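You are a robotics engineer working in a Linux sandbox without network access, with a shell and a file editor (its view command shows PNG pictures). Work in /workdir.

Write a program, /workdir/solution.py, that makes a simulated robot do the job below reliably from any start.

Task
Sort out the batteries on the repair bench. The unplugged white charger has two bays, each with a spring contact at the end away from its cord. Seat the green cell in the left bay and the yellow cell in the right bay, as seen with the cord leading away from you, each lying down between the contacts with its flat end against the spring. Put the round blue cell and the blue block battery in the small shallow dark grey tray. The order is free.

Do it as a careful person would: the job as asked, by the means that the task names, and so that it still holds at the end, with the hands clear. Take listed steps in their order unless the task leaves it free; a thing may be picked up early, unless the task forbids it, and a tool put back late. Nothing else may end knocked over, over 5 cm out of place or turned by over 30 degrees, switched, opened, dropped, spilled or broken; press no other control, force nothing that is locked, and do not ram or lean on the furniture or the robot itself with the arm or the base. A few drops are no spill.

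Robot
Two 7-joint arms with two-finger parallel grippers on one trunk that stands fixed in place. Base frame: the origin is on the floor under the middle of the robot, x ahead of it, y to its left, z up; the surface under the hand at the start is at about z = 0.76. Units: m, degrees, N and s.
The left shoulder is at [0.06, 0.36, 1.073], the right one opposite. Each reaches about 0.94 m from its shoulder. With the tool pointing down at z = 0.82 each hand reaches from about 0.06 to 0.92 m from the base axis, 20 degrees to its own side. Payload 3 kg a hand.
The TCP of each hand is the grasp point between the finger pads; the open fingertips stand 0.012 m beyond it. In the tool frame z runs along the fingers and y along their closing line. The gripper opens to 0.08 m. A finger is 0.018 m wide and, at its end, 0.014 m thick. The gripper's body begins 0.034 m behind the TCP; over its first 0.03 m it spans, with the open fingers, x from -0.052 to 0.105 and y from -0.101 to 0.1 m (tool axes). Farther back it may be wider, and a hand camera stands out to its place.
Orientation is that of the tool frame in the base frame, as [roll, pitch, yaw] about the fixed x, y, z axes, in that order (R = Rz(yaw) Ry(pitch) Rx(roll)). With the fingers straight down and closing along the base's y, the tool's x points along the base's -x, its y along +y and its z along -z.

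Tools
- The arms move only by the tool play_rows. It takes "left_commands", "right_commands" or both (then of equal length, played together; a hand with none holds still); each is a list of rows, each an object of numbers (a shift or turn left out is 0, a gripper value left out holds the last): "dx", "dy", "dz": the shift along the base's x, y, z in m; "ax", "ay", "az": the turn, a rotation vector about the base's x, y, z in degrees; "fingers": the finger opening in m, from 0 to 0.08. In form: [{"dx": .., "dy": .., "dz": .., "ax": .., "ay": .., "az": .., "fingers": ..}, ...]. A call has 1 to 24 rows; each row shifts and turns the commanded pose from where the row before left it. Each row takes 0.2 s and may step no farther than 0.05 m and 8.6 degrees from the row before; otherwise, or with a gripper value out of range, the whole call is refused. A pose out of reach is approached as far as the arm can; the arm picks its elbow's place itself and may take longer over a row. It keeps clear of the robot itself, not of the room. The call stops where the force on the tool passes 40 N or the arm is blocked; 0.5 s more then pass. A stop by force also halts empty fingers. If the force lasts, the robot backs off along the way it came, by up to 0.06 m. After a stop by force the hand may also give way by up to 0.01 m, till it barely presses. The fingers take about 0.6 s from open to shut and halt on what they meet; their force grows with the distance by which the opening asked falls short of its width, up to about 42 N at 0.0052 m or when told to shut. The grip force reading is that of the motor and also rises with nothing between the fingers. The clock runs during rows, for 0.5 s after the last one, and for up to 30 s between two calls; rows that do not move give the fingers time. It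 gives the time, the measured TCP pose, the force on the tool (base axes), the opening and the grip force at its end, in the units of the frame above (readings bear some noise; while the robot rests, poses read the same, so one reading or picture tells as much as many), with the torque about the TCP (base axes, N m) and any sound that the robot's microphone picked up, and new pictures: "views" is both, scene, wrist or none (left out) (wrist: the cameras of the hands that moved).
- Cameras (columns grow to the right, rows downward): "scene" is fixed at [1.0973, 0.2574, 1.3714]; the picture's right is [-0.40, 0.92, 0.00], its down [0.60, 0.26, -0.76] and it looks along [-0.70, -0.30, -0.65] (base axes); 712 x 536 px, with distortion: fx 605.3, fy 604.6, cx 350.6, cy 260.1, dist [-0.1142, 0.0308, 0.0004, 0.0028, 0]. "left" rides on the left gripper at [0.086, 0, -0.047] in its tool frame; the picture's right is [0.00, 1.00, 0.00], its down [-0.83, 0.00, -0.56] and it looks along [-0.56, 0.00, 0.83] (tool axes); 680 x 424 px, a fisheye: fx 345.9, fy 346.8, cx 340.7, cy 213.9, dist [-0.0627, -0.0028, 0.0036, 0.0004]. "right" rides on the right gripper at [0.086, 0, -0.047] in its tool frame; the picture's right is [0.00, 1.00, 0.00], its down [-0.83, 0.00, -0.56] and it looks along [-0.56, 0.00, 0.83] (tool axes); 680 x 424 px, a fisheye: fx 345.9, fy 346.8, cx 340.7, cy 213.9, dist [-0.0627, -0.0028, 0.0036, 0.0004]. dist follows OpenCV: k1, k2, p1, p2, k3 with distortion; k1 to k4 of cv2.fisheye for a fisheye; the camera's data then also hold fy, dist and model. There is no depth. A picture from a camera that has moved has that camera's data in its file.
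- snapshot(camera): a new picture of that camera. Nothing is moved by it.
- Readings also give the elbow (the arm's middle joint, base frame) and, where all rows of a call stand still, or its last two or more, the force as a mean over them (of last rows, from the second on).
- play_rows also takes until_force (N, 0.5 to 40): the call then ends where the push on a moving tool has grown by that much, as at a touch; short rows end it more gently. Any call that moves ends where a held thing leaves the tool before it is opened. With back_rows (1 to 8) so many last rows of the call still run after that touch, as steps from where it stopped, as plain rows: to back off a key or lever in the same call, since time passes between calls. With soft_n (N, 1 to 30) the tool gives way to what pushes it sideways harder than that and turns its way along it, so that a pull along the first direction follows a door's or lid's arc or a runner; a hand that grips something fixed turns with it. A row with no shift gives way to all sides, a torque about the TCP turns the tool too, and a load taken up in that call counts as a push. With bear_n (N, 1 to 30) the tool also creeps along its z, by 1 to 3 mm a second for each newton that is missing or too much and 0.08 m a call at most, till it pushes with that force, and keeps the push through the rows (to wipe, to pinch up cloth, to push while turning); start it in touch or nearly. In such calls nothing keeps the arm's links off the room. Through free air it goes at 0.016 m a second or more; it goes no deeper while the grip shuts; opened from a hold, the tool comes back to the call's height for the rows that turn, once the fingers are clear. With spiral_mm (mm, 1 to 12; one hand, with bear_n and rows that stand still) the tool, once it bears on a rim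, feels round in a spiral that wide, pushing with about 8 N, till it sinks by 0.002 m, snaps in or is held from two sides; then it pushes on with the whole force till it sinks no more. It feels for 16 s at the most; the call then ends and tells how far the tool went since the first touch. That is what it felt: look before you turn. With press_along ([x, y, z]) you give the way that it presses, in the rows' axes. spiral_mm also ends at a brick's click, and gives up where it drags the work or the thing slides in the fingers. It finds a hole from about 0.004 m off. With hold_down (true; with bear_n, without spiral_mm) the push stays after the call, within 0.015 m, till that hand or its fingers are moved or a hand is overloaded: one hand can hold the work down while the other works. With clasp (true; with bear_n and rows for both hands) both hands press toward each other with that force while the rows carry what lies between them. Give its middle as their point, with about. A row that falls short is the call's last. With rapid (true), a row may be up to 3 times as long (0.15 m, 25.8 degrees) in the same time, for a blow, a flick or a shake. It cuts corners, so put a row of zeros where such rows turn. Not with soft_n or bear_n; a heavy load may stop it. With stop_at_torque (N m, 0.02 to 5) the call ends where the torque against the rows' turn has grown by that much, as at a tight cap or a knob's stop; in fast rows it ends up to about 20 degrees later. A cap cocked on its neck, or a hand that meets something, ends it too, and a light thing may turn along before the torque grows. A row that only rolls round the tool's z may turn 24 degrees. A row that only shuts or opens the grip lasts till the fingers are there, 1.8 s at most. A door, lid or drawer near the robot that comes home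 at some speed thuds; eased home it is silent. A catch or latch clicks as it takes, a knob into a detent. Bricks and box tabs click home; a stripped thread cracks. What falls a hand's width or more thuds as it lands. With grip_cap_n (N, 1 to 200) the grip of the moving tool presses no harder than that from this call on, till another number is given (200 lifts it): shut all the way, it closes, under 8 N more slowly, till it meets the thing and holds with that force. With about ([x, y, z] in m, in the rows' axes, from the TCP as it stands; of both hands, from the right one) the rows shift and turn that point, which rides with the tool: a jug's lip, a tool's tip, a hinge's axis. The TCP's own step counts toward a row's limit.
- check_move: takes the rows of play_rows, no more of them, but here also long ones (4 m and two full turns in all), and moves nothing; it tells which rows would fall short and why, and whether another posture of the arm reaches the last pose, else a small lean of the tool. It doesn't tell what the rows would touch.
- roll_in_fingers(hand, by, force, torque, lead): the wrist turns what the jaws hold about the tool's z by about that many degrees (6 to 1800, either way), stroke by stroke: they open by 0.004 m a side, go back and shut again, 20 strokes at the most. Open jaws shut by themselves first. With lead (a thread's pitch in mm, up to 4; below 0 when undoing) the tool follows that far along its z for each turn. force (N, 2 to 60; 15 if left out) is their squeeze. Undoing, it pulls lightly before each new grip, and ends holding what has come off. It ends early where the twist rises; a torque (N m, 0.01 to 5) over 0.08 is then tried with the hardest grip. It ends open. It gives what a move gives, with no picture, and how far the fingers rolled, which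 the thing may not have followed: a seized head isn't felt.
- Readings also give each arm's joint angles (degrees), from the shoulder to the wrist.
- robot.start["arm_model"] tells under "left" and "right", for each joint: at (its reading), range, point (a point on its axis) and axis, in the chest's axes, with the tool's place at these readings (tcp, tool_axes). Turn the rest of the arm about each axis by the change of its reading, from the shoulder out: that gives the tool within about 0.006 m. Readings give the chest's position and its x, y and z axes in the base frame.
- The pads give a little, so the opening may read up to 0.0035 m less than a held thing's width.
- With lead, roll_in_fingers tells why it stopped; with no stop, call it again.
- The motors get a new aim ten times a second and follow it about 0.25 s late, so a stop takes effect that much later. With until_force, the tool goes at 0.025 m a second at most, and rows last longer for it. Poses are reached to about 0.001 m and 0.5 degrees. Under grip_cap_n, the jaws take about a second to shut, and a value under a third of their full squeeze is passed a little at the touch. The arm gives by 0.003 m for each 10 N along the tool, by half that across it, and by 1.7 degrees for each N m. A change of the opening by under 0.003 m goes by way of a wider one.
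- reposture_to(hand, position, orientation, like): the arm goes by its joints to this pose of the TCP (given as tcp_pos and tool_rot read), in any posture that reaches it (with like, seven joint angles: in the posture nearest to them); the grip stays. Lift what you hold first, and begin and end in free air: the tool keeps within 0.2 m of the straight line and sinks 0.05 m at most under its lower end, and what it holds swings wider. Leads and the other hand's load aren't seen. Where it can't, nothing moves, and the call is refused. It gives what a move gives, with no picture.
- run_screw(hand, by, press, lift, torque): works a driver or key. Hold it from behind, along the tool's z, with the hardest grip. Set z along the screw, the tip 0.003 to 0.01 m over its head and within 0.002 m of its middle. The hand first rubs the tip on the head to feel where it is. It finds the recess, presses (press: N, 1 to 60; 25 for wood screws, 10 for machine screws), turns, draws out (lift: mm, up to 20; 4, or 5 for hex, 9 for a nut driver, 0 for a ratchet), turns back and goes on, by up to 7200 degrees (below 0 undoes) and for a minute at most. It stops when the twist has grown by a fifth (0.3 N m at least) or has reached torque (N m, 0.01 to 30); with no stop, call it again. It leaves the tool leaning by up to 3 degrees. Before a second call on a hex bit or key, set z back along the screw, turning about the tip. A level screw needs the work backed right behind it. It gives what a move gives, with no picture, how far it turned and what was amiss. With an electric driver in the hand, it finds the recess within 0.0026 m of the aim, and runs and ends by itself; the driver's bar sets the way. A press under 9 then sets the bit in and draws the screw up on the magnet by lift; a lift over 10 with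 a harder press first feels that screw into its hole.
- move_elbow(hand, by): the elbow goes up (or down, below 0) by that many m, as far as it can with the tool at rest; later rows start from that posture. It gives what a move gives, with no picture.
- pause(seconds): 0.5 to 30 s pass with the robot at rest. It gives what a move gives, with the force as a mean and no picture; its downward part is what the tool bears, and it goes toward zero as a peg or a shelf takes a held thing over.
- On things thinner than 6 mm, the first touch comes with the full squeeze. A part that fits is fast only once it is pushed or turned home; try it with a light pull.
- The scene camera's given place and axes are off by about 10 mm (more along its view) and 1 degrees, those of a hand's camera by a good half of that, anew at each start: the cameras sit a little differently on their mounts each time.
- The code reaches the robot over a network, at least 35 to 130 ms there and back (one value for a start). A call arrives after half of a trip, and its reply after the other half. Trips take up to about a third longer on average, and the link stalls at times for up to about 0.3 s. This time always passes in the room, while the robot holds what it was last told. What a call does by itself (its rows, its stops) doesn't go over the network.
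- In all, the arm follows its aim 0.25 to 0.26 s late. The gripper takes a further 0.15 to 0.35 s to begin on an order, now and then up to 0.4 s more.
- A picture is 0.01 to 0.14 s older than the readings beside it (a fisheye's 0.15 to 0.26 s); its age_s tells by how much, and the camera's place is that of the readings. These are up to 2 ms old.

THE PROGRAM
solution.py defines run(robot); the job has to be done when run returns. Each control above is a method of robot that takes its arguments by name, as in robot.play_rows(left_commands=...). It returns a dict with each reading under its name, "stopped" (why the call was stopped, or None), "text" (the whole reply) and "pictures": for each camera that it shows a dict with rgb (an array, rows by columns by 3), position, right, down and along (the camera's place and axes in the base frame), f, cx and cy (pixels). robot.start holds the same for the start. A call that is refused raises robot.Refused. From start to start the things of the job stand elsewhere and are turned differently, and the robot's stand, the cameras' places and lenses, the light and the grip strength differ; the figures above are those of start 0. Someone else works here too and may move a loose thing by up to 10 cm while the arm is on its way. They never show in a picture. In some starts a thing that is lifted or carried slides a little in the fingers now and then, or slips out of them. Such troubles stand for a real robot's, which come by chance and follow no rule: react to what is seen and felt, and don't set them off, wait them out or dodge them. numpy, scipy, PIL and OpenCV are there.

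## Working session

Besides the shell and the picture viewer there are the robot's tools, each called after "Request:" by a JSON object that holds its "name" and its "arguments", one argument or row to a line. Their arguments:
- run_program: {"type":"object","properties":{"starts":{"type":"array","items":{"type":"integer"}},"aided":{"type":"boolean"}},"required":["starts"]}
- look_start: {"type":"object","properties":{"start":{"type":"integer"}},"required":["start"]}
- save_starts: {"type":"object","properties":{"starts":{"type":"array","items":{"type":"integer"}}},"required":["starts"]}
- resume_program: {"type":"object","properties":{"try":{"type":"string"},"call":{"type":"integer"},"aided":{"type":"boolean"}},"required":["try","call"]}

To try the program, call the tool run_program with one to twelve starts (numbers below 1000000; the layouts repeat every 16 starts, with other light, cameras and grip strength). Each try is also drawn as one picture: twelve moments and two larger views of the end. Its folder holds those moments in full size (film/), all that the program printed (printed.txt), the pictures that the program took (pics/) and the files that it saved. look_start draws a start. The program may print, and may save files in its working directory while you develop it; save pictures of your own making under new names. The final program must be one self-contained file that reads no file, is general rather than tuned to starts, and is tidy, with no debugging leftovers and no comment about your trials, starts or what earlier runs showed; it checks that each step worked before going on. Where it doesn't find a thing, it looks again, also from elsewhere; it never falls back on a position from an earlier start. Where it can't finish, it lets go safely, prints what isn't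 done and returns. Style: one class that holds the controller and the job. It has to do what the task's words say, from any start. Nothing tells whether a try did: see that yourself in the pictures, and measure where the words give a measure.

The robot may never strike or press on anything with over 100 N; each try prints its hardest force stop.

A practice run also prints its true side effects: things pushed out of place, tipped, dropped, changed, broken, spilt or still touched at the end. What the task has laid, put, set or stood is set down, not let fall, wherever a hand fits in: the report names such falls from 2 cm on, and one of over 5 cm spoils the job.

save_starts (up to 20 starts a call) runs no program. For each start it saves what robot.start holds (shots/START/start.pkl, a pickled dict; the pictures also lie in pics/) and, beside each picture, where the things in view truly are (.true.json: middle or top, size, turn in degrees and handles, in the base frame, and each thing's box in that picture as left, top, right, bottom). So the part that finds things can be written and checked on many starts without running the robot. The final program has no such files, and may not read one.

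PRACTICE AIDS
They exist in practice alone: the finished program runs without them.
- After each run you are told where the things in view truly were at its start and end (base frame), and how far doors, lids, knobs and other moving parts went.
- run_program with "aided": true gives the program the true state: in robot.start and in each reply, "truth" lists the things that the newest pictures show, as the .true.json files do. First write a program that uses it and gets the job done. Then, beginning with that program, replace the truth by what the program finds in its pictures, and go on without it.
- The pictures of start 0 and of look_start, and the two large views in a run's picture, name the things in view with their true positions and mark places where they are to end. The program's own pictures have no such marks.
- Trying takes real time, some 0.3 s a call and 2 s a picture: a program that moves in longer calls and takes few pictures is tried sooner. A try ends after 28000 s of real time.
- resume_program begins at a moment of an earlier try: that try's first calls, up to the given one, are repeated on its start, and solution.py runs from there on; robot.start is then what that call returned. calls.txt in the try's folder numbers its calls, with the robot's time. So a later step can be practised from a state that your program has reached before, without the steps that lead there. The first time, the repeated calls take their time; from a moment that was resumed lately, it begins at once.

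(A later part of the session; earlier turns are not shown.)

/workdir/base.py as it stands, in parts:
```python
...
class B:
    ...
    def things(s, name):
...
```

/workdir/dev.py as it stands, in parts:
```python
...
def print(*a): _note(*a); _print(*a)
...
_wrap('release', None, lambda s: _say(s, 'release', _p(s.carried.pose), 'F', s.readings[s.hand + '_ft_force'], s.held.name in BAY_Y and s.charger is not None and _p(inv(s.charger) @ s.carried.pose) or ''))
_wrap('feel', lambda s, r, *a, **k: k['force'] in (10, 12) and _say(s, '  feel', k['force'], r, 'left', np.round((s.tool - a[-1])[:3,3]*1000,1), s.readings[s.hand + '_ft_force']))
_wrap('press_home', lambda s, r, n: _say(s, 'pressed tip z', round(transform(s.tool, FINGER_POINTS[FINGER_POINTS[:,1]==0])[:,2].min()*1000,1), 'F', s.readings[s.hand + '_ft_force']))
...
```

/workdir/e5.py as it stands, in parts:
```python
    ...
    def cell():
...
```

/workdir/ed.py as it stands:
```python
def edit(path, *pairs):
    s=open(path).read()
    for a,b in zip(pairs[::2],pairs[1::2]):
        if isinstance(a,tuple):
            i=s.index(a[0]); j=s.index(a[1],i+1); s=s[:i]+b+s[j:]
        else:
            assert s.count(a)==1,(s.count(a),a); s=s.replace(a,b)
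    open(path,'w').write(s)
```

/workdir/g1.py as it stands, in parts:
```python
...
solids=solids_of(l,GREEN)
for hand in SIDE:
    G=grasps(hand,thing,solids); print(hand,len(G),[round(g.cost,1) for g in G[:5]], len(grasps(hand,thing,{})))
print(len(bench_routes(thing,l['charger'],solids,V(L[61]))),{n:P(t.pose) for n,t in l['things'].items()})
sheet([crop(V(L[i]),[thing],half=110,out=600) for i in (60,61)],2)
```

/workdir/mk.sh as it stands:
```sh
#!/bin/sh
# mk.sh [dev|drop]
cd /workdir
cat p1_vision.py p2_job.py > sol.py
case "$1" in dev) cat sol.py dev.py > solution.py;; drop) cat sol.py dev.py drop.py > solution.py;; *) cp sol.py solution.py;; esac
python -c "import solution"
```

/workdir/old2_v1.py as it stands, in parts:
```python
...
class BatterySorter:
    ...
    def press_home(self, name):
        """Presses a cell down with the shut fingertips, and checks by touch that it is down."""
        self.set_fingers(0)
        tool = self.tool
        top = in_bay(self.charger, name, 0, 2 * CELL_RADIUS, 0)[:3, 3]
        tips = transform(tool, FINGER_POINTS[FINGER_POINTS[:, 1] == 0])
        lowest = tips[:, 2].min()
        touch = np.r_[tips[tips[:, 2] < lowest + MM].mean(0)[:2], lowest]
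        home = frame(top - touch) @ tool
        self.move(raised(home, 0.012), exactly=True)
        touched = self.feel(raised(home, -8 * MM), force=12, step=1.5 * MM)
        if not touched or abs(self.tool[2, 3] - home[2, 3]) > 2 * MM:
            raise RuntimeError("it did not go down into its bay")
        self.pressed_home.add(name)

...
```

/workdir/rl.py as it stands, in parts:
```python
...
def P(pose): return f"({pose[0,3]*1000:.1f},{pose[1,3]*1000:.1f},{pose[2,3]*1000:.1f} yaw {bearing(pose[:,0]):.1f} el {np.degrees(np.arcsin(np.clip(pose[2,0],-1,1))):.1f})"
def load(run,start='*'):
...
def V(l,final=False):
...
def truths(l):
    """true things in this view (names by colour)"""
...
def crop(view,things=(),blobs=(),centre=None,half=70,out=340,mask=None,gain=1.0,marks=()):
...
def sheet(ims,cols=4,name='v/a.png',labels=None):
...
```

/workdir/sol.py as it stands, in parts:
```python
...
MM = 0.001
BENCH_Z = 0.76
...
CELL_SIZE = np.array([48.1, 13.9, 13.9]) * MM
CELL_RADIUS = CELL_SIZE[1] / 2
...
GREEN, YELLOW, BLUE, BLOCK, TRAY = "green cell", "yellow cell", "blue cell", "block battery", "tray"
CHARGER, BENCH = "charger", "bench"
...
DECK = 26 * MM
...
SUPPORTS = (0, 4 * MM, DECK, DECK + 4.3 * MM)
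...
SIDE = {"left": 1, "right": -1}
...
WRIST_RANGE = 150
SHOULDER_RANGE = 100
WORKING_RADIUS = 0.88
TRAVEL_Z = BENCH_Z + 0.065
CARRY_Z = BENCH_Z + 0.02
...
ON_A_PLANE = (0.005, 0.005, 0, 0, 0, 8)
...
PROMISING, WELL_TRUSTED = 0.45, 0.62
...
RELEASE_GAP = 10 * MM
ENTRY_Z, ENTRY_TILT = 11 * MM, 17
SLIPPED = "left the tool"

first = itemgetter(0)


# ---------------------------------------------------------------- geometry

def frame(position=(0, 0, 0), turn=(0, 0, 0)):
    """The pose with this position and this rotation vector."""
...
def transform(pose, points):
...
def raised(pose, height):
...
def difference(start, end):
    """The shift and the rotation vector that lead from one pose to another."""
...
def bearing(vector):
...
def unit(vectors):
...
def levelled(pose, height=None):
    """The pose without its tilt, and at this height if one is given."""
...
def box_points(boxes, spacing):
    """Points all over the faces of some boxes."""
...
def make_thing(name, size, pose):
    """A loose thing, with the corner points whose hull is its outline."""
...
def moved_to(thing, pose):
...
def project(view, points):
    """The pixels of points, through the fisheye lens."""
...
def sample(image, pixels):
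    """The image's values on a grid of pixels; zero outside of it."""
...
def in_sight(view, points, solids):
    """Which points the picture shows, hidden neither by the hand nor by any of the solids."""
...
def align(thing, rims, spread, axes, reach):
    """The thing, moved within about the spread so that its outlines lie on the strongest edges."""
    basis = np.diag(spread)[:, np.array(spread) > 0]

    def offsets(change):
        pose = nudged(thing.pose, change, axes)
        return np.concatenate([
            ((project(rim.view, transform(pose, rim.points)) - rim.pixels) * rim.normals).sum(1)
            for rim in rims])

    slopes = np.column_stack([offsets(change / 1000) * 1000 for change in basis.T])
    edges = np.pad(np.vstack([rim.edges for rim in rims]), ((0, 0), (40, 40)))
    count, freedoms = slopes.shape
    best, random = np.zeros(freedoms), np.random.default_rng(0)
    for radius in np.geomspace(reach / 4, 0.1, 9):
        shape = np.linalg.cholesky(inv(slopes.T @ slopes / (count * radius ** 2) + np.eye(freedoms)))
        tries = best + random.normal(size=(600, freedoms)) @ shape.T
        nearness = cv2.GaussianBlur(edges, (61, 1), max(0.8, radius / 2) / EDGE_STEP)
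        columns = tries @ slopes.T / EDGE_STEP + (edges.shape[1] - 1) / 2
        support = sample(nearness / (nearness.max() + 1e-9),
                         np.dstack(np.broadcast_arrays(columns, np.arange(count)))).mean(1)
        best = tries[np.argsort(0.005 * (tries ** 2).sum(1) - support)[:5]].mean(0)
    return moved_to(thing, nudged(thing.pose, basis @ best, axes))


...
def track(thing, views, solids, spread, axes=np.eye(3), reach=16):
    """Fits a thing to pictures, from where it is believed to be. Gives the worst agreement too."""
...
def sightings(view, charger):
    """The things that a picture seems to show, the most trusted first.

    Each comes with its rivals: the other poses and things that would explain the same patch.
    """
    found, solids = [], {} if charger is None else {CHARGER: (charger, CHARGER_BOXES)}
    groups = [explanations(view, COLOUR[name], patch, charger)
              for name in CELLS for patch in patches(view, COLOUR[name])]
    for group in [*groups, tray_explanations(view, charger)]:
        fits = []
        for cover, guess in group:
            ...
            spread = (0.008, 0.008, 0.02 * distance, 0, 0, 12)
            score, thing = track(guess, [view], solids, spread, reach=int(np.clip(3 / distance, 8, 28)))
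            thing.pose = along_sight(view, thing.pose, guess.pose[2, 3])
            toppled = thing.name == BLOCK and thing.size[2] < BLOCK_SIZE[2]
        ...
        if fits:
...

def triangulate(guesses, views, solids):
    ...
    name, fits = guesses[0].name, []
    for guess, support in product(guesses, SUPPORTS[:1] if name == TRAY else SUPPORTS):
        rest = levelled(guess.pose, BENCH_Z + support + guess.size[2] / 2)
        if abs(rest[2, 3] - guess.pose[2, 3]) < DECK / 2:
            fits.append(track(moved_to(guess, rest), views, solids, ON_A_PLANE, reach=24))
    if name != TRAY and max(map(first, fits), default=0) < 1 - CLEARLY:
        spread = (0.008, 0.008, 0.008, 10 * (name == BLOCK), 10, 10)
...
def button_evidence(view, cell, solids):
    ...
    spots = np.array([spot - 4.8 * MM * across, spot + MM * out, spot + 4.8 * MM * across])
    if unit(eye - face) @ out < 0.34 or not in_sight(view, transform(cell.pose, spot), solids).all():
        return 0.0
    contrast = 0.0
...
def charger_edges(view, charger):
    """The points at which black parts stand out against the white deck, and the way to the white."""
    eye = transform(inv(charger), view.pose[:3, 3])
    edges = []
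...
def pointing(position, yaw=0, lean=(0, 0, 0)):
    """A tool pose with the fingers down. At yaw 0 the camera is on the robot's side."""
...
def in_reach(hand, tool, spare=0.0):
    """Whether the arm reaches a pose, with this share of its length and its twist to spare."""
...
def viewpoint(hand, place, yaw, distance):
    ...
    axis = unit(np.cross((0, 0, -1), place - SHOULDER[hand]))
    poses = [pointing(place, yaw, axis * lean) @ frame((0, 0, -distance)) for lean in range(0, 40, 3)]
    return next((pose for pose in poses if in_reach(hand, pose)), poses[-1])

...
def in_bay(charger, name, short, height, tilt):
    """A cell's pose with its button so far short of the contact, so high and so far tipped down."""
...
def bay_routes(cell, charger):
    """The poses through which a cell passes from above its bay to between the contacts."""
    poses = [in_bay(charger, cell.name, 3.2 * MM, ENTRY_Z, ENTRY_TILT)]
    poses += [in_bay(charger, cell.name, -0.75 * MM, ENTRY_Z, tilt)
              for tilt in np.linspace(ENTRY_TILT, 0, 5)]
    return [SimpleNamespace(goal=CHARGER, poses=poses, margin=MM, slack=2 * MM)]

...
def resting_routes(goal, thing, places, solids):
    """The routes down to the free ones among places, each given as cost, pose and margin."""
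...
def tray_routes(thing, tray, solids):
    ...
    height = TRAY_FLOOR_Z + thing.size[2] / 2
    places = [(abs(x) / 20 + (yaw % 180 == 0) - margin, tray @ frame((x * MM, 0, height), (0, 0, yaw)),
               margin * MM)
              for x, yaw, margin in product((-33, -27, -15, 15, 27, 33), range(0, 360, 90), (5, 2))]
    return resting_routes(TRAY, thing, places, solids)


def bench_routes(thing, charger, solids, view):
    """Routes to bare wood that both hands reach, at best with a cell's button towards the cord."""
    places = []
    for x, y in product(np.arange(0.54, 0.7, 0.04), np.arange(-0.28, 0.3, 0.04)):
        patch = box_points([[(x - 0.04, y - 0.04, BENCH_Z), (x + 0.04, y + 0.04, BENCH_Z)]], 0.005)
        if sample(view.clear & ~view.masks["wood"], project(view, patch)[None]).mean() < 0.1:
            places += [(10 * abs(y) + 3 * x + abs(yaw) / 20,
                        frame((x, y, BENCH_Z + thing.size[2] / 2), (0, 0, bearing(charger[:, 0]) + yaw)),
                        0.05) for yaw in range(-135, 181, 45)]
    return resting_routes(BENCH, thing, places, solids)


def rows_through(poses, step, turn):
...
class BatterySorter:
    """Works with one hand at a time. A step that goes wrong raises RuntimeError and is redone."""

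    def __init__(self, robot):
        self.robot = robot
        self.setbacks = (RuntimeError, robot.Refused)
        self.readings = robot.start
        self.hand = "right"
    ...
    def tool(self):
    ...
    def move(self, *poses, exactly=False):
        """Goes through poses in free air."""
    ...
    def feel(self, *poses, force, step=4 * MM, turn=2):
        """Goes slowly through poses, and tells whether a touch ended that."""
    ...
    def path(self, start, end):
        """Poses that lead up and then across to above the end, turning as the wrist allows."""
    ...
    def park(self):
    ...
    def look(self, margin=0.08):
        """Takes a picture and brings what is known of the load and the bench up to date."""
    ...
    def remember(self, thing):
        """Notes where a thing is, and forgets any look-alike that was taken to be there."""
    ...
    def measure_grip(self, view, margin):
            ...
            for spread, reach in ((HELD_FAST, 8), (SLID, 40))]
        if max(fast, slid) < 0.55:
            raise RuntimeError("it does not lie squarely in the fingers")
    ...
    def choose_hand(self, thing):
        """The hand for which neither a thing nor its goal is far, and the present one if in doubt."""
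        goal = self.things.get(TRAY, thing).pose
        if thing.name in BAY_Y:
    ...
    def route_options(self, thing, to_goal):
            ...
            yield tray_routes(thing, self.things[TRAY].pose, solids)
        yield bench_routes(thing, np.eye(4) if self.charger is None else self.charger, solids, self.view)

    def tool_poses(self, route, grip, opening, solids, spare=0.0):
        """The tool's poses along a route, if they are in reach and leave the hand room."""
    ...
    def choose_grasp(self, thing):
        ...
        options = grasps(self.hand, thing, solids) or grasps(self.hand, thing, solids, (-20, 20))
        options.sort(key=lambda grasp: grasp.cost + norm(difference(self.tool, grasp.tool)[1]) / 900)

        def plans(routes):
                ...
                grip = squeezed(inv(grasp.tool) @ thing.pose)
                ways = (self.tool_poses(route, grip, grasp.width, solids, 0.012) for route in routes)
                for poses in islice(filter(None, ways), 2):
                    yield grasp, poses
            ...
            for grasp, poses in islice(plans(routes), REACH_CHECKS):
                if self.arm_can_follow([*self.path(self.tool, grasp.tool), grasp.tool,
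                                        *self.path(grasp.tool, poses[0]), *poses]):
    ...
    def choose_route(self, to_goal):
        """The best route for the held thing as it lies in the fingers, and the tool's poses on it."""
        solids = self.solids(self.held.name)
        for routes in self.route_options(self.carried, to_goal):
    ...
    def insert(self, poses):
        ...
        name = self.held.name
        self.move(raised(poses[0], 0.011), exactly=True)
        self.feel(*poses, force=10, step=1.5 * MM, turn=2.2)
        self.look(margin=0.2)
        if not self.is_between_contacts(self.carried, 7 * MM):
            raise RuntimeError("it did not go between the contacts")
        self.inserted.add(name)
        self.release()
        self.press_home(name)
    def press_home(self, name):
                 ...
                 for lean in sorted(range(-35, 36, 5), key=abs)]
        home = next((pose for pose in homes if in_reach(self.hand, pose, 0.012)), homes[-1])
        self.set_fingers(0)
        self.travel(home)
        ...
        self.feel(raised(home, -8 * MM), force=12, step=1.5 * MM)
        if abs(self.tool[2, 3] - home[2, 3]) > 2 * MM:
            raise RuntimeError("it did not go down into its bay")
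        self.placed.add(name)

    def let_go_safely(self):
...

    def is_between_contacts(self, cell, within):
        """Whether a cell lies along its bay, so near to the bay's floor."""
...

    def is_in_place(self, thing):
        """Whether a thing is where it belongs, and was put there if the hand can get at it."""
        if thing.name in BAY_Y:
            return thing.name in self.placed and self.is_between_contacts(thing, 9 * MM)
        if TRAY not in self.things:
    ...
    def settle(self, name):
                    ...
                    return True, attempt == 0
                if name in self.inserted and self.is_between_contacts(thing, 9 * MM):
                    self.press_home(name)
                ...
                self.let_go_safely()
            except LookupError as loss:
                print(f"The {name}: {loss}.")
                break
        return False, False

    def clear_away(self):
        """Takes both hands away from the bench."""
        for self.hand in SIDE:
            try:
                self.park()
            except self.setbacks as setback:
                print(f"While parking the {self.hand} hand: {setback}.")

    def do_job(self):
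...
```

```bash
cd /workdir && cat > k4.py <<'E'
from ed import edit
edit('p1_vision.py',
'ENTRY_Z, ENTRY_TILT = 11 * MM, 17\n',
'''SLIPPED = "left the tool"

# A cell's way into its bay: how far its button is short of the contact, how high, and the tilt.
ENTRY = ((3.2 * MM, 11 * MM, 17), (1.2 * MM, 9.5 * MM, 17),
         *((-0.75 * MM, 9.5 * MM, tilt) for tilt in (17, 12, 7)), (-0.75 * MM, 10 * MM, 2))
''',
'''SLIPPED = "left the tool"

first =''', '''
first =''',
'''        shape = np.linalg.cholesky(inv(slopes.T @ slopes / (count * radius ** 2) + np.eye(freedoms)))
        tries = best + random.normal(size=(600, freedoms)) @ shape.T
''',
'''        covariance = inv(slopes.T @ slopes / (count * radius ** 2) + np.eye(freedoms))
        tries = best + random.normal(size=(600, freedoms)) @ np.linalg.cholesky(covariance).T
''',
'''            score, thing = track(guess, [view], solids, spread, reach=int(np.clip(3 / distance, 8, 28)))
''',
'''            reach = int(np.clip(3 / distance, 8, 28))
            score, thing = track(guess, [view], solids, spread, reach=reach)
''',
'''    if unit(eye - face) @ out < 0.34 or not in_sight(view, transform(cell.pose, spot), solids).all():
''',
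'''    hidden = not in_sight(view, transform(cell.pose, spot), solids).all()
    if hidden or unit(eye - face) @ out < 0.34:
''',
'''    """The points at which black parts stand out against the white deck, and the way to the white."""
''',
'''    """The points where black parts stand out against the white deck, and the way to the white."""
''',
'''    for guess, support in product(guesses, SUPPORTS[:1] if name == TRAY else SUPPORTS):
        rest = levelled(guess.pose, BENCH_Z + support + guess.size[2] / 2)
        if abs(rest[2, 3] - guess.pose[2, 3]) < DECK / 2:
            fits.append(track(moved_to(guess, rest), views, solids, ON_A_PLANE, reach=24))
''',
'''    supports = SUPPORTS[:1] if name == TRAY else SUPPORTS
    for guess, support, reach in product(guesses, supports, (8, 24)):
        rest = levelled(guess.pose, BENCH_Z + support + guess.size[2] / 2)
        if abs(rest[2, 3] - guess.pose[2, 3]) < DECK / 2:
            fits.append(track(moved_to(guess, rest), views, solids, ON_A_PLANE, reach=reach))
''')
edit('p2_job.py',
'''    poses = [pointing(place, yaw, axis * lean) @ frame((0, 0, -distance)) for lean in range(0, 40, 3)]
''',
'''    back = frame((0, 0, -distance))
    poses = [pointing(place, yaw, axis * lean) @ back for lean in range(0, 40, 3)]
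''',
('    poses = [in_bay(charger, cell.name, 3.2','    return [SimpleNamespace(goal=CHARGER'),
'''    poses = [in_bay(charger, cell.name, *stage) for stage in ENTRY]
''',
('    places = [(abs(x) / 20','    return resting_routes(TRAY'),
'''    places = []
    for x, yaw, margin in product((-33, -27, -15, 15, 27, 33), range(0, 360, 90), (5, 2)):
        pose = tray @ frame((x * MM, 0, height), (0, 0, yaw))
        places.append((abs(x) / 20 + (yaw % 180 == 0) - margin, pose, margin * MM))
''',
('def bench_routes','    return resting_routes(BENCH'),
'''def bench_routes(thing, charger, solids, view):
    """Routes to bare wood that both hands reach, at best with a cell's button towards the cord."""
    cord = 0 if charger is None else bearing(charger[:, 0])
    height = BENCH_Z + thing.size[2] / 2
    places = []
    for x, y in product(np.arange(0.54, 0.7, 0.04), np.arange(-0.28, 0.3, 0.04)):
        patch = box_points([[(x - 0.04, y - 0.04, BENCH_Z), (x + 0.04, y + 0.04, BENCH_Z)]], 0.005)
        if sample(view.clear & ~view.masks["wood"], project(view, patch)[None]).mean() < 0.1:
            for yaw in range(-135, 181, 45):
                pose = frame((x, y, height), (0, 0, cord + yaw))
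                places.append((10 * abs(y) + 3 * x + abs(yaw) / 20, pose, 0.05))
''',
'''        yield bench_routes(thing, np.eye(4) if self.charger is None else self.charger, solids, self.view)
''',
'''        yield bench_routes(thing, self.charger, solids, self.view)
''',
'''        """The hand for which neither a thing nor its goal is far, and the present one if in doubt."""
''',
'''        """The hand for which neither a thing nor its goal is far; the present one if in doubt."""
''',
'''        options.sort(key=lambda grasp: grasp.cost + norm(difference(self.tool, grasp.tool)[1]) / 900)
''',
'''        tool = self.tool
        options.sort(key=lambda grasp: grasp.cost + norm(difference(tool, grasp.tool)[1]) / 900)
''',
'''                ways = (self.tool_poses(route, grip, grasp.width, solids, 0.012) for route in routes)
''',
'''                ways = (self.tool_poses(route, grip, grasp.width, solids, SPARE_REACH)
                        for route in routes)
''',
'[*self.path(self.tool, grasp.tool), grasp.tool,','[*self.path(tool, grasp.tool), grasp.tool,',
'''        home = next((pose for pose in homes if in_reach(self.hand, pose, 0.012)), homes[-1])
''',
'''        home = next((pose for pose in homes if in_reach(self.hand, pose, SPARE_REACH)), homes[-1])
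''',
'''        """The best route for the held thing as it lies in the fingers, and the tool's poses on it."""
''',
'''        """The best route for the held thing as it lies in the fingers, with the tool's poses."""
''',
'''        self.move(raised(poses[0], 0.011), exactly=True)
        self.feel(*poses, force=10, step=1.5 * MM, turn=2.2)
        self.look(margin=0.2)
        if not self.is_between_contacts(self.carried, 7 * MM):
''',
'''        self.move(raised(poses[0], 0.011), exactly=True)
        for stage in (poses[:1], poses[:4], poses[4:]):
            if self.feel(*stage, force=10, step=1.5 * MM, turn=2.2):
                break
        self.look(margin=0.2)
        if not self.is_in_bay(self.carried, within=(3, 3, 7)):
''',
'''        if abs(self.tool[2, 3] - home[2, 3]) > 2 * MM:
            raise RuntimeError("it did not go down into its bay")
        self.placed.add(name)
''',
'''        self.inserted.discard(name)
        if abs(self.tool[2, 3] - home[2, 3]) > 2 * MM:
            raise RuntimeError("it did not go down into its bay")
        self.remember(moved_to(self.things[name], self.seat(name)))
        self.placed.add(name)
''',
('    def is_between_contacts','    def is_in_place'),
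'''    def seat(self, name):
        return in_bay(self.charger, name, 0, CELL_RADIUS, 0)

    def is_in_bay(self, cell, within):
        """Whether a cell lies along its bay, within so many millimetres of its seat."""
        offset = inv(self.seat(cell.name)) @ cell.pose
        return abs(offset[0, 0]) > 0.99 and (abs(offset[:3, 3]) / MM < within).all()

''',
'self.placed and self.is_between_contacts(thing, 9 * MM)','self.placed and self.is_in_bay(thing, within=(6, 4, 7))',
'self.inserted and self.is_between_contacts(thing, 9 * MM)','self.inserted and self.is_in_bay(thing, within=(3, 3, 9))',
'if max(fast, slid) < 0.55:','if max(fast, slid) + margin < WELL_TRUSTED:',
'(RuntimeError, robot.Refused)','(RuntimeError, LookupError, ValueError, cv2.error, robot.Refused)',
'''    """Works with one hand at a time. A step that goes wrong raises RuntimeError and is redone."""
''',
'''    """Works with one hand at a time.

    A step that goes wrong raises RuntimeError and is redone at once. A search that finds nothing
    raises LookupError and is repeated after the other batteries have had their turn.
    """
''',
'''            except LookupError as loss:
                print(f"The {name}: {loss}.")
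                break
''',
'''                if isinstance(setback, LookupError):
                    break
''',
'''        for self.hand in SIDE:
            try:
                self.park()
            except self.setbacks as setback:
                print(f"While parking the {self.hand} hand: {setback}.")
''',
'''        for hand in SIDE:
            self.hand = hand
            try:
                self.park()
            except self.setbacks as setback:
                print(f"While parking the {hand} hand: {setback}.")
''')
edit('p1_vision.py','SHOULDER_RANGE = 100\n','SHOULDER_RANGE = 100\nSPARE_REACH = 0.012\n')
E
python k4.py && ./mk.sh dev && awk 'length>100{print FILENAME": "FNR": "length}' sol.py; sed -n 100,122p p1_vision.py; (timeout 570 python b1.py > v/b1.txt 2>&1; tail -30 v/b1.txt)
```

```text
BUTTON_CONTRAST = (0.15, 0.55)

# The job. A station is the x and y that the left hand points at, its yaw and its distance;
# those for calibration are in the charger's frame. The right hand mirrors them.
ORDER = (BLUE, BLOCK, GREEN, YELLOW)
ROUNDS, ATTEMPTS = 3, 7
SURVEY_STATIONS = (((0.62, 0.1, 0, 0.22), (0.42, 0.16, 0, 0.24)),
                   ((0.56, 0.42, 0, 0.22), (0.76, 0.3, 180, 0.2), (0.78, 0.02, 180, 0.18)),
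                   ((0.74, 0.1, 90, 0.15), (0.52, 0.02, 90, 0.17), (0.5, 0.3, 180, 0.17)))
CALIBRATION_STATIONS = ((0, 0.05, 0, 0.16), (0.02, -0.02, 0, 0.07), (-0.05, 0.01, 90, 0.08),
                        (0, 0.07, 180, 0.08), (0, 0, 170, 0.06), (-0.02, 0.02, 130, 0.11),
                        (0, 0.03, 50, 0.1), (0.02, 0.02, 0, 0.11))
CALIBRATION_VIEWS = 5
PITCHES = (-24, -12, 0, 10, 18, 26, 34, 41, 50)
GRIP_DEPTH = 6 * MM
GENTLE_GRIP, FULL_GRIP = 7, 200
RELEASE_GAP = 10 * MM
SLIPPED = "left the tool"

# A cell's way into its bay: how far its button is short of the contact, how high, and the tilt.
ENTRY = ((3.2 * MM, 11 * MM, 17), (1.2 * MM, 9.5 * MM, 17),
         *((-0.75 * MM, 9.5 * MM, tilt) for tilt in (17, 12, 7)), (-0.75 * MM, 10 * MM, 2))

15/1 v95 green cell FAILED
15/1 v97 green cell FAILED
15/1 v99 green cell FAILED
15/1 v102 green cell FAILED
15/1 v105 green cell FAILED
15/1 v108 green cell FAILED
15/1 v111 green cell FAILED
15/1 v114 green cell FAILED
15/1 v117 green cell FAILED
15/1 v120 green cell FAILED
15/1 v122 green cell FAILED
15/1 v124 green cell FAILED
15/1 v126 green cell FAILED
15/1 v128 green cell FAILED
15/1 v130 green cell FAILED
15/1 v132 green cell FAILED
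15/1 v135 green cell FAILED
15/1 v138 green cell FAILED
15/1 v141 green cell FAILED
15/1 v144 green cell FAILED
15/1 v147 green cell FAILED
15/1 v150 green cell FAILED
15/1 v153 green cell FAILED
15/1 v156 green cell FAILED
15/1 v159 green cell FAILED
15/1 v161 green cell FAILED
15/1 v163 green cell FAILED
15/1 v165 green cell FAILED
15/19 v44 yellow cell FAILED
113 rms [1.74 0.93 1.95 2.49 0.5 ] 193
```

```bash
cd /workdir && grep -v "15/1 .*FAILED" v/b1.txt | cut -c1-120; cat > k4.py <<'E'
from ed import edit
edit('p2_job.py','''        for stage in (poses[:1], poses[:4], poses[4:]):
            if self.feel(*stage, force=10, step=1.5 * MM, turn=2.2):
''','''        for pose in poses:
            if self.feel(pose, force=10, step=1.5 * MM, turn=2.2):
''')
edit('p1_vision.py',('ENTRY = (','\nfirst ='),'''ENTRY = np.array([(3.2, 11, 17), (1.2, 9.5, 17), (-0.75, 9.5, 17),
                  (-0.75, 9.5, 12), (-0.75, 9.5, 7), (-0.75, 10, 2)]) * (MM, MM, 1)
''')
edit('dev.py',"k['force'] in (10, 12) and","(k['force'] == 12 or k['force'] == 10) and")
E
python k4.py && ./mk.sh dev
```

```text
8/0 v7 tray no truth near (476.9,127.1,766.0 yaw 145.1 el 0.0)
8/0 v143 yellow cell no truth near (660.1,-63.7,767.0 yaw 166.9 el 0.0)
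10/0 v14 blue cell no truth near (623.1,-163.1,767.0 yaw 22.9 el 0.0)
10/5 v53 yellow cell no truth near None
11/12 v7 tray no truth near None
11/12 v12 blue cell z 0.767 [-1.8  0.9 -0.  -0.2  0. ] 0.98
11/12 v30 tray no truth near None
11/12 v36 tray no truth near None
11/12 v61 green cell z 0.793 [-1.3 -1.9 -0.   0.1  0. ] 0.98
11/2 v19 block battery no truth near None
11/2 v21 block battery no truth near None
11/2 v24 block battery no truth near None
11/2 v28 block battery no truth near None
11/2 v40 green cell no truth near (777.0,215.1,767.0 yaw 29.6 el 0.0)
11/2 v46 green cell z 0.793 [ 0.7  1.7 -0.  -0.2  0. ] 0.99
11/8 v18 blue cell z 0.771 [-1.7  0.2 -0.  -0.3  0. ] 0.94
14/21 v83 block battery z 0.784 [-0.6 -0.4 -0.  -2.2  0. ] 0.95
14/21 v209 block battery z 0.784 [-0.4 -0.5 -0.   2.1  0. ] 0.97
14/21 v233 block battery z 0.784 [-0.8 -0.4 -0.  -2.   0. ] 0.96
14/21 v316 blue cell FAILED
14/21 v319 blue cell z 0.789 [ 16.5   7.3 -20.7  25.7   5.2] 0.78
14/21 v786 blue cell no truth near None
15/19 v44 yellow cell FAILED
113 rms [1.74 0.93 1.95 2.49 0.5 ] 193
```

Request:
{"name": "run_program", "arguments": {
  "starts": [66,73,71,85,92,80],
  "aided": true
}}

```text
start 66: the program ran to its end; ended at 467 s after 269 calls; force stops 0; side effects: none; picture: runs/017_start66/film.png
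truly, at the start (base frame, m): rechargeable cell middle [0.706, 0.219, 0.767], turned 161.0 degrees; left charger bay top [0.758, 0.025, 0.786], turned -90.0 degrees; rechargeable cell middle [0.691, -0.127, 0.767], turned -32.0 degrees; right charger bay top [0.758, -0.025, 0.786], turned -90.0 degrees; rechargeable cell middle [0.61, -0.13, 0.767], turned -90.0 degrees; cell tray top [0.598, 0.162, 0.764], turned 104.0 degrees; block battery middle [0.458, 0.339, 0.784], turned -114.0 degrees; cell tray middle [0.598, 0.162, 0.766], turned 104.0 degrees; right spring contact middle [0.733, -0.025, 0.793], slid to -0.0 (shut 0.0, open 0.005); left spring contact middle [0.733, 0.025, 0.793], slid to -0.0 (shut 0.0, open 0.005); battery charger middle [0.78, 0.0, 0.779], turned -90.0 degrees; lead drawer middle [0.58, -0.335, 0.623], slid to 0.0 (shut 0.0, open 0.32); lesson disc middle [0.895, -0.345, 0.761], turned -50.0 degrees; tool drawer middle [0.58, 0.335, 0.623], slid to 0.0 (shut 0.0, open 0.32); music disc middle [0.95, -0.215, 0.761], turned -90.0 degrees
truly, at the end (base frame, m): rechargeable cell middle [0.759, 0.025, 0.793], turned -90.0 degrees; left charger bay top [0.759, 0.025, 0.786], turned -90.0 degrees; rechargeable cell middle [0.76, -0.024, 0.793], turned -90.0 degrees; right charger bay top [0.759, -0.025, 0.786], turned -90.0 degrees; rechargeable cell middle [0.603, 0.148, 0.771], turned -76.0 degrees; cell tray top [0.598, 0.162, 0.764], turned 104.0 degrees; block battery middle [0.596, 0.178, 0.788], turned -167.0 degrees
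truly, parts that move: right spring contact slides from 0 (shut) to 5 (open) mm: -0 at the start, -0 to 2.6 on the way, 2 at the end; left spring contact slides from 0 (shut) to 5 (open) mm: -0 at the start, -0 to 2.6 on the way, 1.9 at the end; lead drawer slides from 0 (shut) to 320 (open) mm: 0 at the start, 0 to 0 on the way, 0 at the end; tool drawer slides from 0 (shut) to 320 (open) mm: 0 at the start, 0 to 0 on the way, 0 at the end; soldering station switch turns from -12 (shut) to 12 (open) degrees: -12 at the start, -12 to -12 on the way, -12 at the end; heat knob turns from 0 (shut) to 270 (open) degrees: 0 at the start, 0 to 0 on the way, 0 at the end; disc player play key slides from 0 (shut) to 2 (open) mm: -0 at the start, -0 to -0 on the way, -0 at the end
All four batteries are in place.
views 53 calls 269 real 363 {'play_rows': 249, 'snapshot': 54, 'check_move': 6}

start 73: the program ran to its end; ended at 474 s after 283 calls; force stops 0; side effects: none; picture: runs/017_start73/film.png
truly, at the start (base frame, m): rechargeable cell middle [0.677, 0.165, 0.767], turned -40.0 degrees; left charger bay top [0.708, 0.025, 0.786], turned -90.0 degrees; rechargeable cell middle [0.673, -0.105, 0.767], turned 39.0 degrees; right charger bay top [0.708, -0.025, 0.786], turned -90.0 degrees; rechargeable cell middle [0.593, -0.122, 0.767], turned 121.0 degrees; cell tray top [0.395, 0.033, 0.764], turned 107.0 degrees; block battery middle [0.747, 0.125, 0.784], turned -117.0 degrees; left spring contact middle [0.683, 0.025, 0.793], slid to -0.0 (shut 0.0, open 0.005); cell tray middle [0.395, 0.033, 0.766], turned 107.0 degrees; right spring contact middle [0.683, -0.025, 0.793], slid to -0.0 (shut 0.0, open 0.005); battery charger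 middle [0.73, 0.0, 0.779], turned -90.0 degrees; tool drawer middle [0.53, 0.335, 0.623], slid to 0.0 (shut 0.0, open 0.32); pedal circuit board middle [0.865, 0.25, 0.77], turned -86.0 degrees; open pedal shell middle [0.84, 0.395, 0.778], turned -114.0 degrees; lead drawer middle [0.53, -0.335, 0.623], slid to 0.0 (shut 0.0, open 0.32)
truly, at the end (base frame, m): rechargeable cell middle [0.709, 0.024, 0.793], turned -90.0 degrees; left charger bay top [0.708, 0.024, 0.786], turned -90.0 degrees; rechargeable cell middle [0.709, -0.025, 0.793], turned 90.0 degrees; right charger bay top [0.709, -0.026, 0.786], turned -90.0 degrees; rechargeable cell middle [0.399, 0.019, 0.771], turned 108.0 degrees; cell tray top [0.395, 0.033, 0.764], turned 107.0 degrees; block battery middle [0.388, 0.048, 0.788], turned -164.0 degrees
truly, parts that move: left spring contact slides from 0 (shut) to 5 (open) mm: -0 at the start, -0 to 2.6 on the way, 1.9 at the end; right spring contact slides from 0 (shut) to 5 (open) mm: -0 at the start, -0 to 2.7 on the way, 2 at the end; tool drawer slides from 0 (shut) to 320 (open) mm: 0 at the start, 0 to 0 on the way, 0 at the end; lead drawer slides from 0 (shut) to 320 (open) mm: 0 at the start, 0 to 0 on the way, 0 at the end; soldering station switch turns from -12 (shut) to 12 (open) degrees: -12 at the start, -12 to -12 on the way, -12 at the end; heat knob turns from 0 (shut) to 270 (open) degrees: 0 at the start, 0 to 0 on the way, 0 at the end; disc player lid turns from 0 (shut) to 95 (open) degrees: -0 at the start, -0 to -0 on the way, -0 at the end; disc player play key slides from 0 (shut) to 2 (open) mm: -0 at the start, -0 to -0 on the way, -0 at the end
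The yellow cell: it is no longer where it was.
All four batteries are in place.
views 56 calls 283 real 368 {'play_rows': 248, 'snapshot': 57, 'check_move': 7, 'reposture_to': 2}

start 71: the program ran to its end; ended at 721 s after 479 calls; force stops 0; side effects: none; picture: runs/017_start71/film.png
truly, at the start (base frame, m): rechargeable cell middle [0.676, 0.163, 0.767], turned -96.0 degrees; left charger bay top [0.708, 0.025, 0.786], turned -90.0 degrees; rechargeable cell middle [0.679, -0.124, 0.767], turned -37.0 degrees; right charger bay top [0.708, -0.025, 0.786], turned -90.0 degrees; rechargeable cell middle [0.56, -0.13, 0.767], turned -90.0 degrees; cell tray top [0.572, 0.046, 0.764], turned -136.0 degrees; block battery middle [0.557, 0.318, 0.784], turned 174.0 degrees; right spring contact middle [0.683, -0.025, 0.793], slid to -0.0 (shut 0.0, open 0.005); cell tray middle [0.572, 0.046, 0.766], turned -136.0 degrees; left spring contact middle [0.683, 0.025, 0.793], slid to -0.0 (shut 0.0, open 0.005); battery charger middle [0.73, 0.0, 0.779], turned -90.0 degrees; pedal circuit board middle [0.865, 0.25, 0.77], turned -86.0 degrees; open pedal shell middle [0.84, 0.395, 0.778], turned -114.0 degrees; pliers middle [0.724, 0.576, 0.768], turned -62.0 degrees
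truly, at the end (base frame, m): rechargeable cell middle [0.711, 0.022, 0.793], turned 90.0 degrees; left charger bay top [0.711, 0.023, 0.786], turned -89.0 degrees; rechargeable cell middle [0.712, -0.026, 0.793], turned -90.0 degrees; right charger bay top [0.712, -0.027, 0.786], turned -89.0 degrees; rechargeable cell middle [0.562, 0.034, 0.771], turned -135.0 degrees; cell tray top [0.572, 0.046, 0.764], turned -136.0 degrees; block battery middle [0.583, 0.057, 0.788], turned 134.0 degrees
truly, parts that move: right spring contact slides from 0 (shut) to 5 (open) mm: -0 at the start, -0 to 2.2 on the way, 2 at the end; left spring contact slides from 0 (shut) to 5 (open) mm: -0 at the start, -0 to 2.8 on the way, 1.9 at the end; disc player lid turns from 0 (shut) to 95 (open) degrees: -0 at the start, -0 to -0 on the way, -0 at the end; lead drawer slides from 0 (shut) to 320 (open) mm: 0 at the start, 0 to 0 on the way, 0 at the end; soldering station switch turns from -12 (shut) to 12 (open) degrees: -12 at the start, -12 to -12 on the way, -12 at the end; tool drawer slides from 0 (shut) to 320 (open) mm: 0 at the start, 0 to 0 on the way, 0 at the end; heat knob turns from 0 (shut) to 270 (open) degrees: 0 at the start, 0 to 0 on the way, 0 at the end; disc player play key slides from 0 (shut) to 2 (open) mm: -0 at the start, -0 to -0 on the way, -0 at the end
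The block battery: it slipped out of the fingers.
The block battery: it slipped out of the fingers.
The block battery: it slipped out of the fingers.
The green cell: it slipped out of the fingers.
The green cell: it slipped out of the fingers.
The yellow cell: it did not go down into its bay.
The yellow cell: it slipped out of the fingers.
All four batteries are in place.
views 85 calls 479 real 578 {'play_rows': 391, 'snapshot': 80, 'check_move': 16}

start 85: the program ran to its end; ended at 584 s after 371 calls; force stops 0; side effects: none; picture: runs/017_start85/film.png
truly, at the start (base frame, m): rechargeable cell middle [0.743, 0.175, 0.767], turned 107.0 degrees; left charger bay top [0.808, 0.075, 0.786], turned -90.0 degrees; rechargeable cell middle [0.76, -0.08, 0.767], turned -90.0 degrees; right charger bay top [0.808, 0.025, 0.786], turned -90.0 degrees; rechargeable cell middle [0.692, -0.063, 0.767], turned -174.0 degrees; cell tray top [0.574, 0.216, 0.764], turned -172.0 degrees; block battery middle [0.731, 0.281, 0.784], turned 40.0 degrees; cell tray middle [0.574, 0.216, 0.766], turned -172.0 degrees; right spring contact middle [0.783, 0.025, 0.793], slid to -0.0 (shut 0.0, open 0.005); left spring contact middle [0.783, 0.075, 0.793], slid to -0.0 (shut 0.0, open 0.005)
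truly, at the end (base frame, m): rechargeable cell middle [0.808, 0.073, 0.793], turned 90.0 degrees; left charger bay top [0.807, 0.074, 0.786], turned -90.0 degrees; rechargeable cell middle [0.808, 0.025, 0.793], turned -90.0 degrees; right charger bay top [0.808, 0.024, 0.786], turned -90.0 degrees; rechargeable cell middle [0.559, 0.214, 0.771], turned -171.0 degrees; cell tray top [0.574, 0.216, 0.764], turned -172.0 degrees; block battery middle [0.588, 0.218, 0.788], turned 98.0 degrees
truly, parts that move: right spring contact slides from 0 (shut) to 5 (open) mm: -0 at the start, -0 to 2.5 on the way, 2 at the end; left spring contact slides from 0 (shut) to 5 (open) mm: -0 at the start, -0 to 2.6 on the way, 1.9 at the end; lead drawer slides from 0 (shut) to 320 (open) mm: 0 at the start, 0 to 0 on the way, 0 at the end; tool drawer slides from 0 (shut) to 320 (open) mm: 0 at the start, 0 to 0 on the way, 0 at the end; heat knob turns from 0 (shut) to 270 (open) degrees: 0 at the start, 0 to 0 on the way, 0 at the end; soldering station switch turns from -12 (shut) to 12 (open) degrees: -12 at the start, -12 to -12 on the way, -12 at the end; disc player lid turns from 0 (shut) to 95 (open) degrees: -0 at the start, -0 to -0 on the way, -0 at the end
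The green cell: it slipped out of the fingers.
The green cell: it slipped out of the fingers.
The green cell: it slipped out of the fingers.
The green cell: it slipped out of the fingers.
All four batteries are in place.
views 67 calls 371 real 454 {'play_rows': 311, 'snapshot': 65, 'check_move': 12}

start 92: the program ran to its end; ended at 686 s after 457 calls; force stops 0; side effects: none; picture: runs/017_start92/film.png
truly, at the start (base frame, m): rechargeable cell middle [0.748, 0.162, 0.767], turned 75.0 degrees; left charger bay top [0.808, -0.025, 0.786], turned -90.0 degrees; rechargeable cell middle [0.754, -0.196, 0.767], turned 104.0 degrees; right charger bay top [0.808, -0.075, 0.786], turned -90.0 degrees; rechargeable cell middle [0.699, -0.191, 0.767], turned 19.0 degrees; cell tray top [0.498, -0.215, 0.764], turned 43.0 degrees; block battery middle [0.744, 0.208, 0.784], turned 9.0 degrees; cell tray middle [0.498, -0.215, 0.766], turned 43.0 degrees; right spring contact middle [0.783, -0.075, 0.793], slid to -0.0 (shut 0.0, open 0.005); lead drawer middle [0.63, -0.385, 0.623], slid to 0.0 (shut 0.0, open 0.32); left spring contact middle [0.783, -0.025, 0.793], slid to -0.0 (shut 0.0, open 0.005); battery charger middle [0.83, -0.05, 0.779], turned -90.0 degrees; lesson disc middle [0.945, -0.395, 0.761], turned -50.0 degrees
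truly, at the end (base frame, m): rechargeable cell middle [0.809, -0.026, 0.793], turned -90.0 degrees; left charger bay top [0.808, -0.025, 0.786], turned -90.0 degrees; rechargeable cell middle [0.809, -0.074, 0.793], turned 90.0 degrees; right charger bay top [0.809, -0.075, 0.786], turned -90.0 degrees; rechargeable cell middle [0.509, -0.206, 0.771], turned -136.0 degrees; cell tray top [0.5, -0.219, 0.764], turned 44.0 degrees; block battery middle [0.488, -0.229, 0.773], turned 43.0 degrees; cell tray middle [0.5, -0.219, 0.766], turned 44.0 degrees
truly, parts that move: right spring contact slides from 0 (shut) to 5 (open) mm: -0 at the start, -0 to 2.2 on the way, 2 at the end; lead drawer slides from 0 (shut) to 320 (open) mm: 0 at the start, 0 to 0 on the way, 0 at the end; left spring contact slides from 0 (shut) to 5 (open) mm: -0 at the start, -0 to 2.2 on the way, 1.9 at the end; heat knob turns from 0 (shut) to 270 (open) degrees: 0 at the start, 0 to 0 on the way, 0 at the end; soldering station switch turns from -12 (shut) to 12 (open) degrees: -12 at the start, -12 to -12 on the way, -12 at the end; tool drawer slides from 0 (shut) to 320 (open) mm: 0 at the start, 0 to 0 on the way, 0 at the end; disc player play key slides from 0 (shut) to 2 (open) mm: -0 at the start, -0 to -0 on the way, -0 at the end
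The block battery: it slipped out of the fingers.
The block battery: it slipped out of the fingers.
The block battery: it slipped out of the fingers.
The block battery: it slipped out of the fingers.
The green cell: it slipped out of the fingers.
The yellow cell: it slipped out of the fingers.
All four batteries are in place.
views 81 calls 457 real 534 {'play_rows': 365, 'snapshot': 73, 'check_move': 14, 'reposture_to': 2}

start 80: the program ran to its end; ended at 417 s after 266 calls; force stops 0; side effects: none; picture: runs/017_start80/film.png
truly, at the start (base frame, m): rechargeable cell middle [0.717, 0.187, 0.767], turned -129.0 degrees; left charger bay top [0.758, -0.025, 0.786], turned -90.0 degrees; rechargeable cell middle [0.71, -0.18, 0.767], turned -90.0 degrees; right charger bay top [0.758, -0.075, 0.786], turned -90.0 degrees; rechargeable cell middle [0.632, -0.185, 0.767], turned 111.0 degrees; cell tray top [0.477, 0.128, 0.764], turned -35.0 degrees; block battery middle [0.654, 0.119, 0.784], turned -179.0 degrees; cell tray middle [0.477, 0.128, 0.766], turned -35.0 degrees; right spring contact middle [0.733, -0.075, 0.793], slid to -0.0 (shut 0.0, open 0.005); left spring contact middle [0.733, -0.025, 0.793], slid to -0.0 (shut 0.0, open 0.005); battery charger middle [0.78, -0.05, 0.779], turned -90.0 degrees; tool drawer middle [0.58, 0.285, 0.623], slid to 0.0 (shut 0.0, open 0.32)
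truly, at the end (base frame, m): rechargeable cell middle [0.759, -0.026, 0.793], turned -90.0 degrees; left charger bay top [0.759, -0.024, 0.786], turned -90.0 degrees; rechargeable cell middle [0.76, -0.074, 0.793], turned -89.0 degrees; right charger bay top [0.759, -0.074, 0.786], turned -90.0 degrees; rechargeable cell middle [0.488, 0.118, 0.771], turned 145.0 degrees; cell tray top [0.477, 0.128, 0.764], turned -35.0 degrees; block battery middle [0.464, 0.136, 0.788], turned -124.0 degrees
truly, parts that move: right spring contact slides from 0 (shut) to 5 (open) mm: -0 at the start, -0 to 2.7 on the way, 2 at the end; left spring contact slides from 0 (shut) to 5 (open) mm: -0 at the start, -0 to 2.9 on the way, 1.9 at the end; tool drawer slides from 0 (shut) to 320 (open) mm: 0 at the start, 0 to 0 on the way, 0 at the end; lead drawer slides from 0 (shut) to 320 (open) mm: 0 at the start, 0 to 0 on the way, 0 at the end; cleaning cupboard door turns from 0 (shut) to 100 (open) degrees: 0 at the start, 0 to 0 on the way, 0 at the end; heat knob turns from 0 (shut) to 270 (open) degrees: 0 at the start, 0 to 0 on the way, 0 at the end; soldering station switch turns from -12 (shut) to 12 (open) degrees: -12 at the start, -12 to -12 on the way, -12 at the end; disc player play key slides from 0 (shut) to 2 (open) mm: -0 at the start, -0 to -0 on the way, -0 at the end
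All four batteries are in place.
views 53 calls 266 real 336 {'play_rows': 223, 'snapshot': 53, 'check_move': 6}
```

```bash
cd /workdir && awk '/inspect yellow/{f=1} f' runs/017_start71/log.txt | cut -c1-170 | head -22; cat > k5.py <<'E'
from rl import *
ims=[];lab=[]
for st,name in ((73,YELLOW),(71,GREEN),(85,GREEN),(92,YELLOW)):
    L=load(17,st)
    i=max(k for k,l in enumerate(L) if l['held'] and l['held'].name==name and 'insert' in l['where'])
    l=L[i-1]; v=V(l); t=moved_to(l['held'],l['tool']@l['held'].pose)
    side=transform(inv(l['charger']),v.pose[:3,3])[0]
    ims.append(crop(v,[],centre=project(v,t.pose[:3,3])-(0,50),half=110,gain=1.3)); lab.append(f"{st} {name} cam on {'CORD' if side>0 else 'SPRING'} side")
L=load(17,71)
i=min(k for k,l in enumerate(L) if l['held'] and l['held'].name==YELLOW and 'insert' in l['where'])
for k in (i-1,i,i+1,i+2):
    l=L[k]; v=V(l)
    t=moved_to(l['held'],l['tool']@l['held'].pose) if l['held'] else make_thing(YELLOW,CELL_SIZE,in_bay(l['charger'],YELLOW,0,CELL_RADIUS,0))
    ims.append(crop(v,[t],half=90,gain=1.3)); lab.append(f"71 v{k}")
    print(k,P(t.pose),[P(p) for n,p,t in truths(l) if n=='cell'][-3:], P(l['charger']))
sheet(ims,4,labels=lab)
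E
python k5.py | tail
```

```text
  [462s v57 c312 r] inspect yellow cell (679.2,-124.5,767.0 yaw 52.5 el 0.0) 0.91 votes 2.0 q -1 46 29
  [462s v57 c313 r] grasp cost 3.91 open 0.034 grip (0.0,0.0,7.9 yaw 180.0 el 12.0)
  [485s v59 c328 r]   held (-0.0,0.0,8.1 yaw 180.0 el 11.8) -> (1.1,-0.4,9.0 yaw 179.8 el 15.0) ag 0.96 votes 3.00
  [489s v60 c332 r]   held (1.1,-0.4,9.0 yaw 179.8 el 15.0) -> (2.8,0.2,12.1 yaw 180.0 el 25.6) ag 0.93 votes 4.00
  [493s v61 c336 r]   held (2.8,0.2,12.1 yaw 180.0 el 25.6) -> (2.8,0.2,12.2 yaw 179.7 el 25.9) ag 0.94 votes 5.00
  [498s v61 c341 r]   feel 10 False left [ 0.6 -0.2  0.3] [0.1, 0.3, 0.0]
  [499s v61 c342 r]   feel 10 False left [-0.9 -0.1  0.6] [-1.4, -0.2, -0.4]
  [500s v61 c343 r]   feel 10 False left [ 0.2  0.5 -0.2] [0.4, -0.2, 0.0]
  [501s v61 c344 r]   feel 10 False left [0.8 0.1 0.2] [-1.0, -0.2, 0.3]
  [502s v61 c345 r]   feel 10 False left [-1.5  0.2 -0.8] [-0.9, 0.8, -0.7]
  [504s v61 c346 r]   feel 10 False left [ 0.1 -0.5  0.4] [-0.2, -0.4, 0.4]
  [504s v62 c348 r]   held (2.8,0.2,12.2 yaw 179.7 el 25.9) -> (3.3,-0.6,12.8 yaw 180.0 el 26.4) ag 0.67 votes 5.00
  [504s v62 c348 r] release (709.8,-26.1,796.5 yaw -1.1 el -2.4) F [-0.3, 0.0, 0.5] (-2.9,-24.6,10.5 yaw -1.7 el -2.4)
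  [515s v62 c356 r]   feel 12 True left [-0.2  0.4 13.3] [-1.2, 0.4, 1.9]
The yellow cell: it did not go down into its bay.
  [528s v64 c365 r] inspect yellow cell (717.4,-25.1,797.2 yaw 179.8 el 0.0) 0.88 votes 1.0 q 14 54 19
  [528s v64 c366 r] grasp cost 0.81 open 0.034 grip (-0.0,0.0,7.6 yaw -0.0 el 10.0)
The yellow cell: it slipped out of the fingers.
  [562s v67 c388 r] inspect yellow cell FAILED(714.6,-24.1,767.0 yaw -179.7 el -0.0) q 12 58 22
  [582s v70 c399 r] inspect yellow cell (816.4,-283.1,767.0 yaw 16.7 el 0.0) 0.84 votes 2.0 q -7 62 24
  [582s v70 c400 r] grasp cost 0.81 open 0.034 grip (-0.0,0.0,7.6 yaw -0.0 el 10.0)
  [601s v72 c414 r]   held (-1.4,0.0,7.9 yaw -0.0 el 10.2) -> (-1.9,0.2,7.5 yaw 0.0 el 9.0) ag 0.93 votes 3.00
61 (706.3,-24.7,825.9 yaw -0.8 el -17.0) ['(709.0,24.0,793.0 yaw 180.0 el 0.0)', '(710.0,-25.0,827.0 yaw -1.0 el 0.0)', '(562.0,34.0,771.0 yaw -45.0 el 0.0)'] (709.2,-0.1,786.0 yaw -0.6 el 0.0)
62 (710.0,-25.3,797.3 yaw -0.8 el -1.9) ['(711.0,23.0,793.0 yaw -179.0 el 0.0)', '(713.0,-26.0,800.0 yaw -1.0 el 0.0)', '(562.0,34.0,771.0 yaw -45.0 el 0.0)'] (709.7,0.1,786.0 yaw -0.5 el 0.0)
63 (712.4,-26.4,793.0 yaw 0.6 el 0.0) ['(711.0,23.0,793.0 yaw -179.0 el 0.0)', '(713.0,-25.0,797.0 yaw 0.0 el 0.0)', '(562.0,34.0,771.0 yaw -45.0 el 0.0)'] (712.5,-1.4,786.0 yaw 0.6 el 0.0)
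64 (712.0,-26.6,793.0 yaw 0.7 el 0.0) ['(711.0,23.0,793.0 yaw -179.0 el 0.0)', '(713.0,-25.0,797.0 yaw 0.0 el 0.0)', '(562.0,34.0,771.0 yaw -45.0 el 0.0)'] (712.0,-1.6,786.0 yaw 0.7 el 0.0)
```

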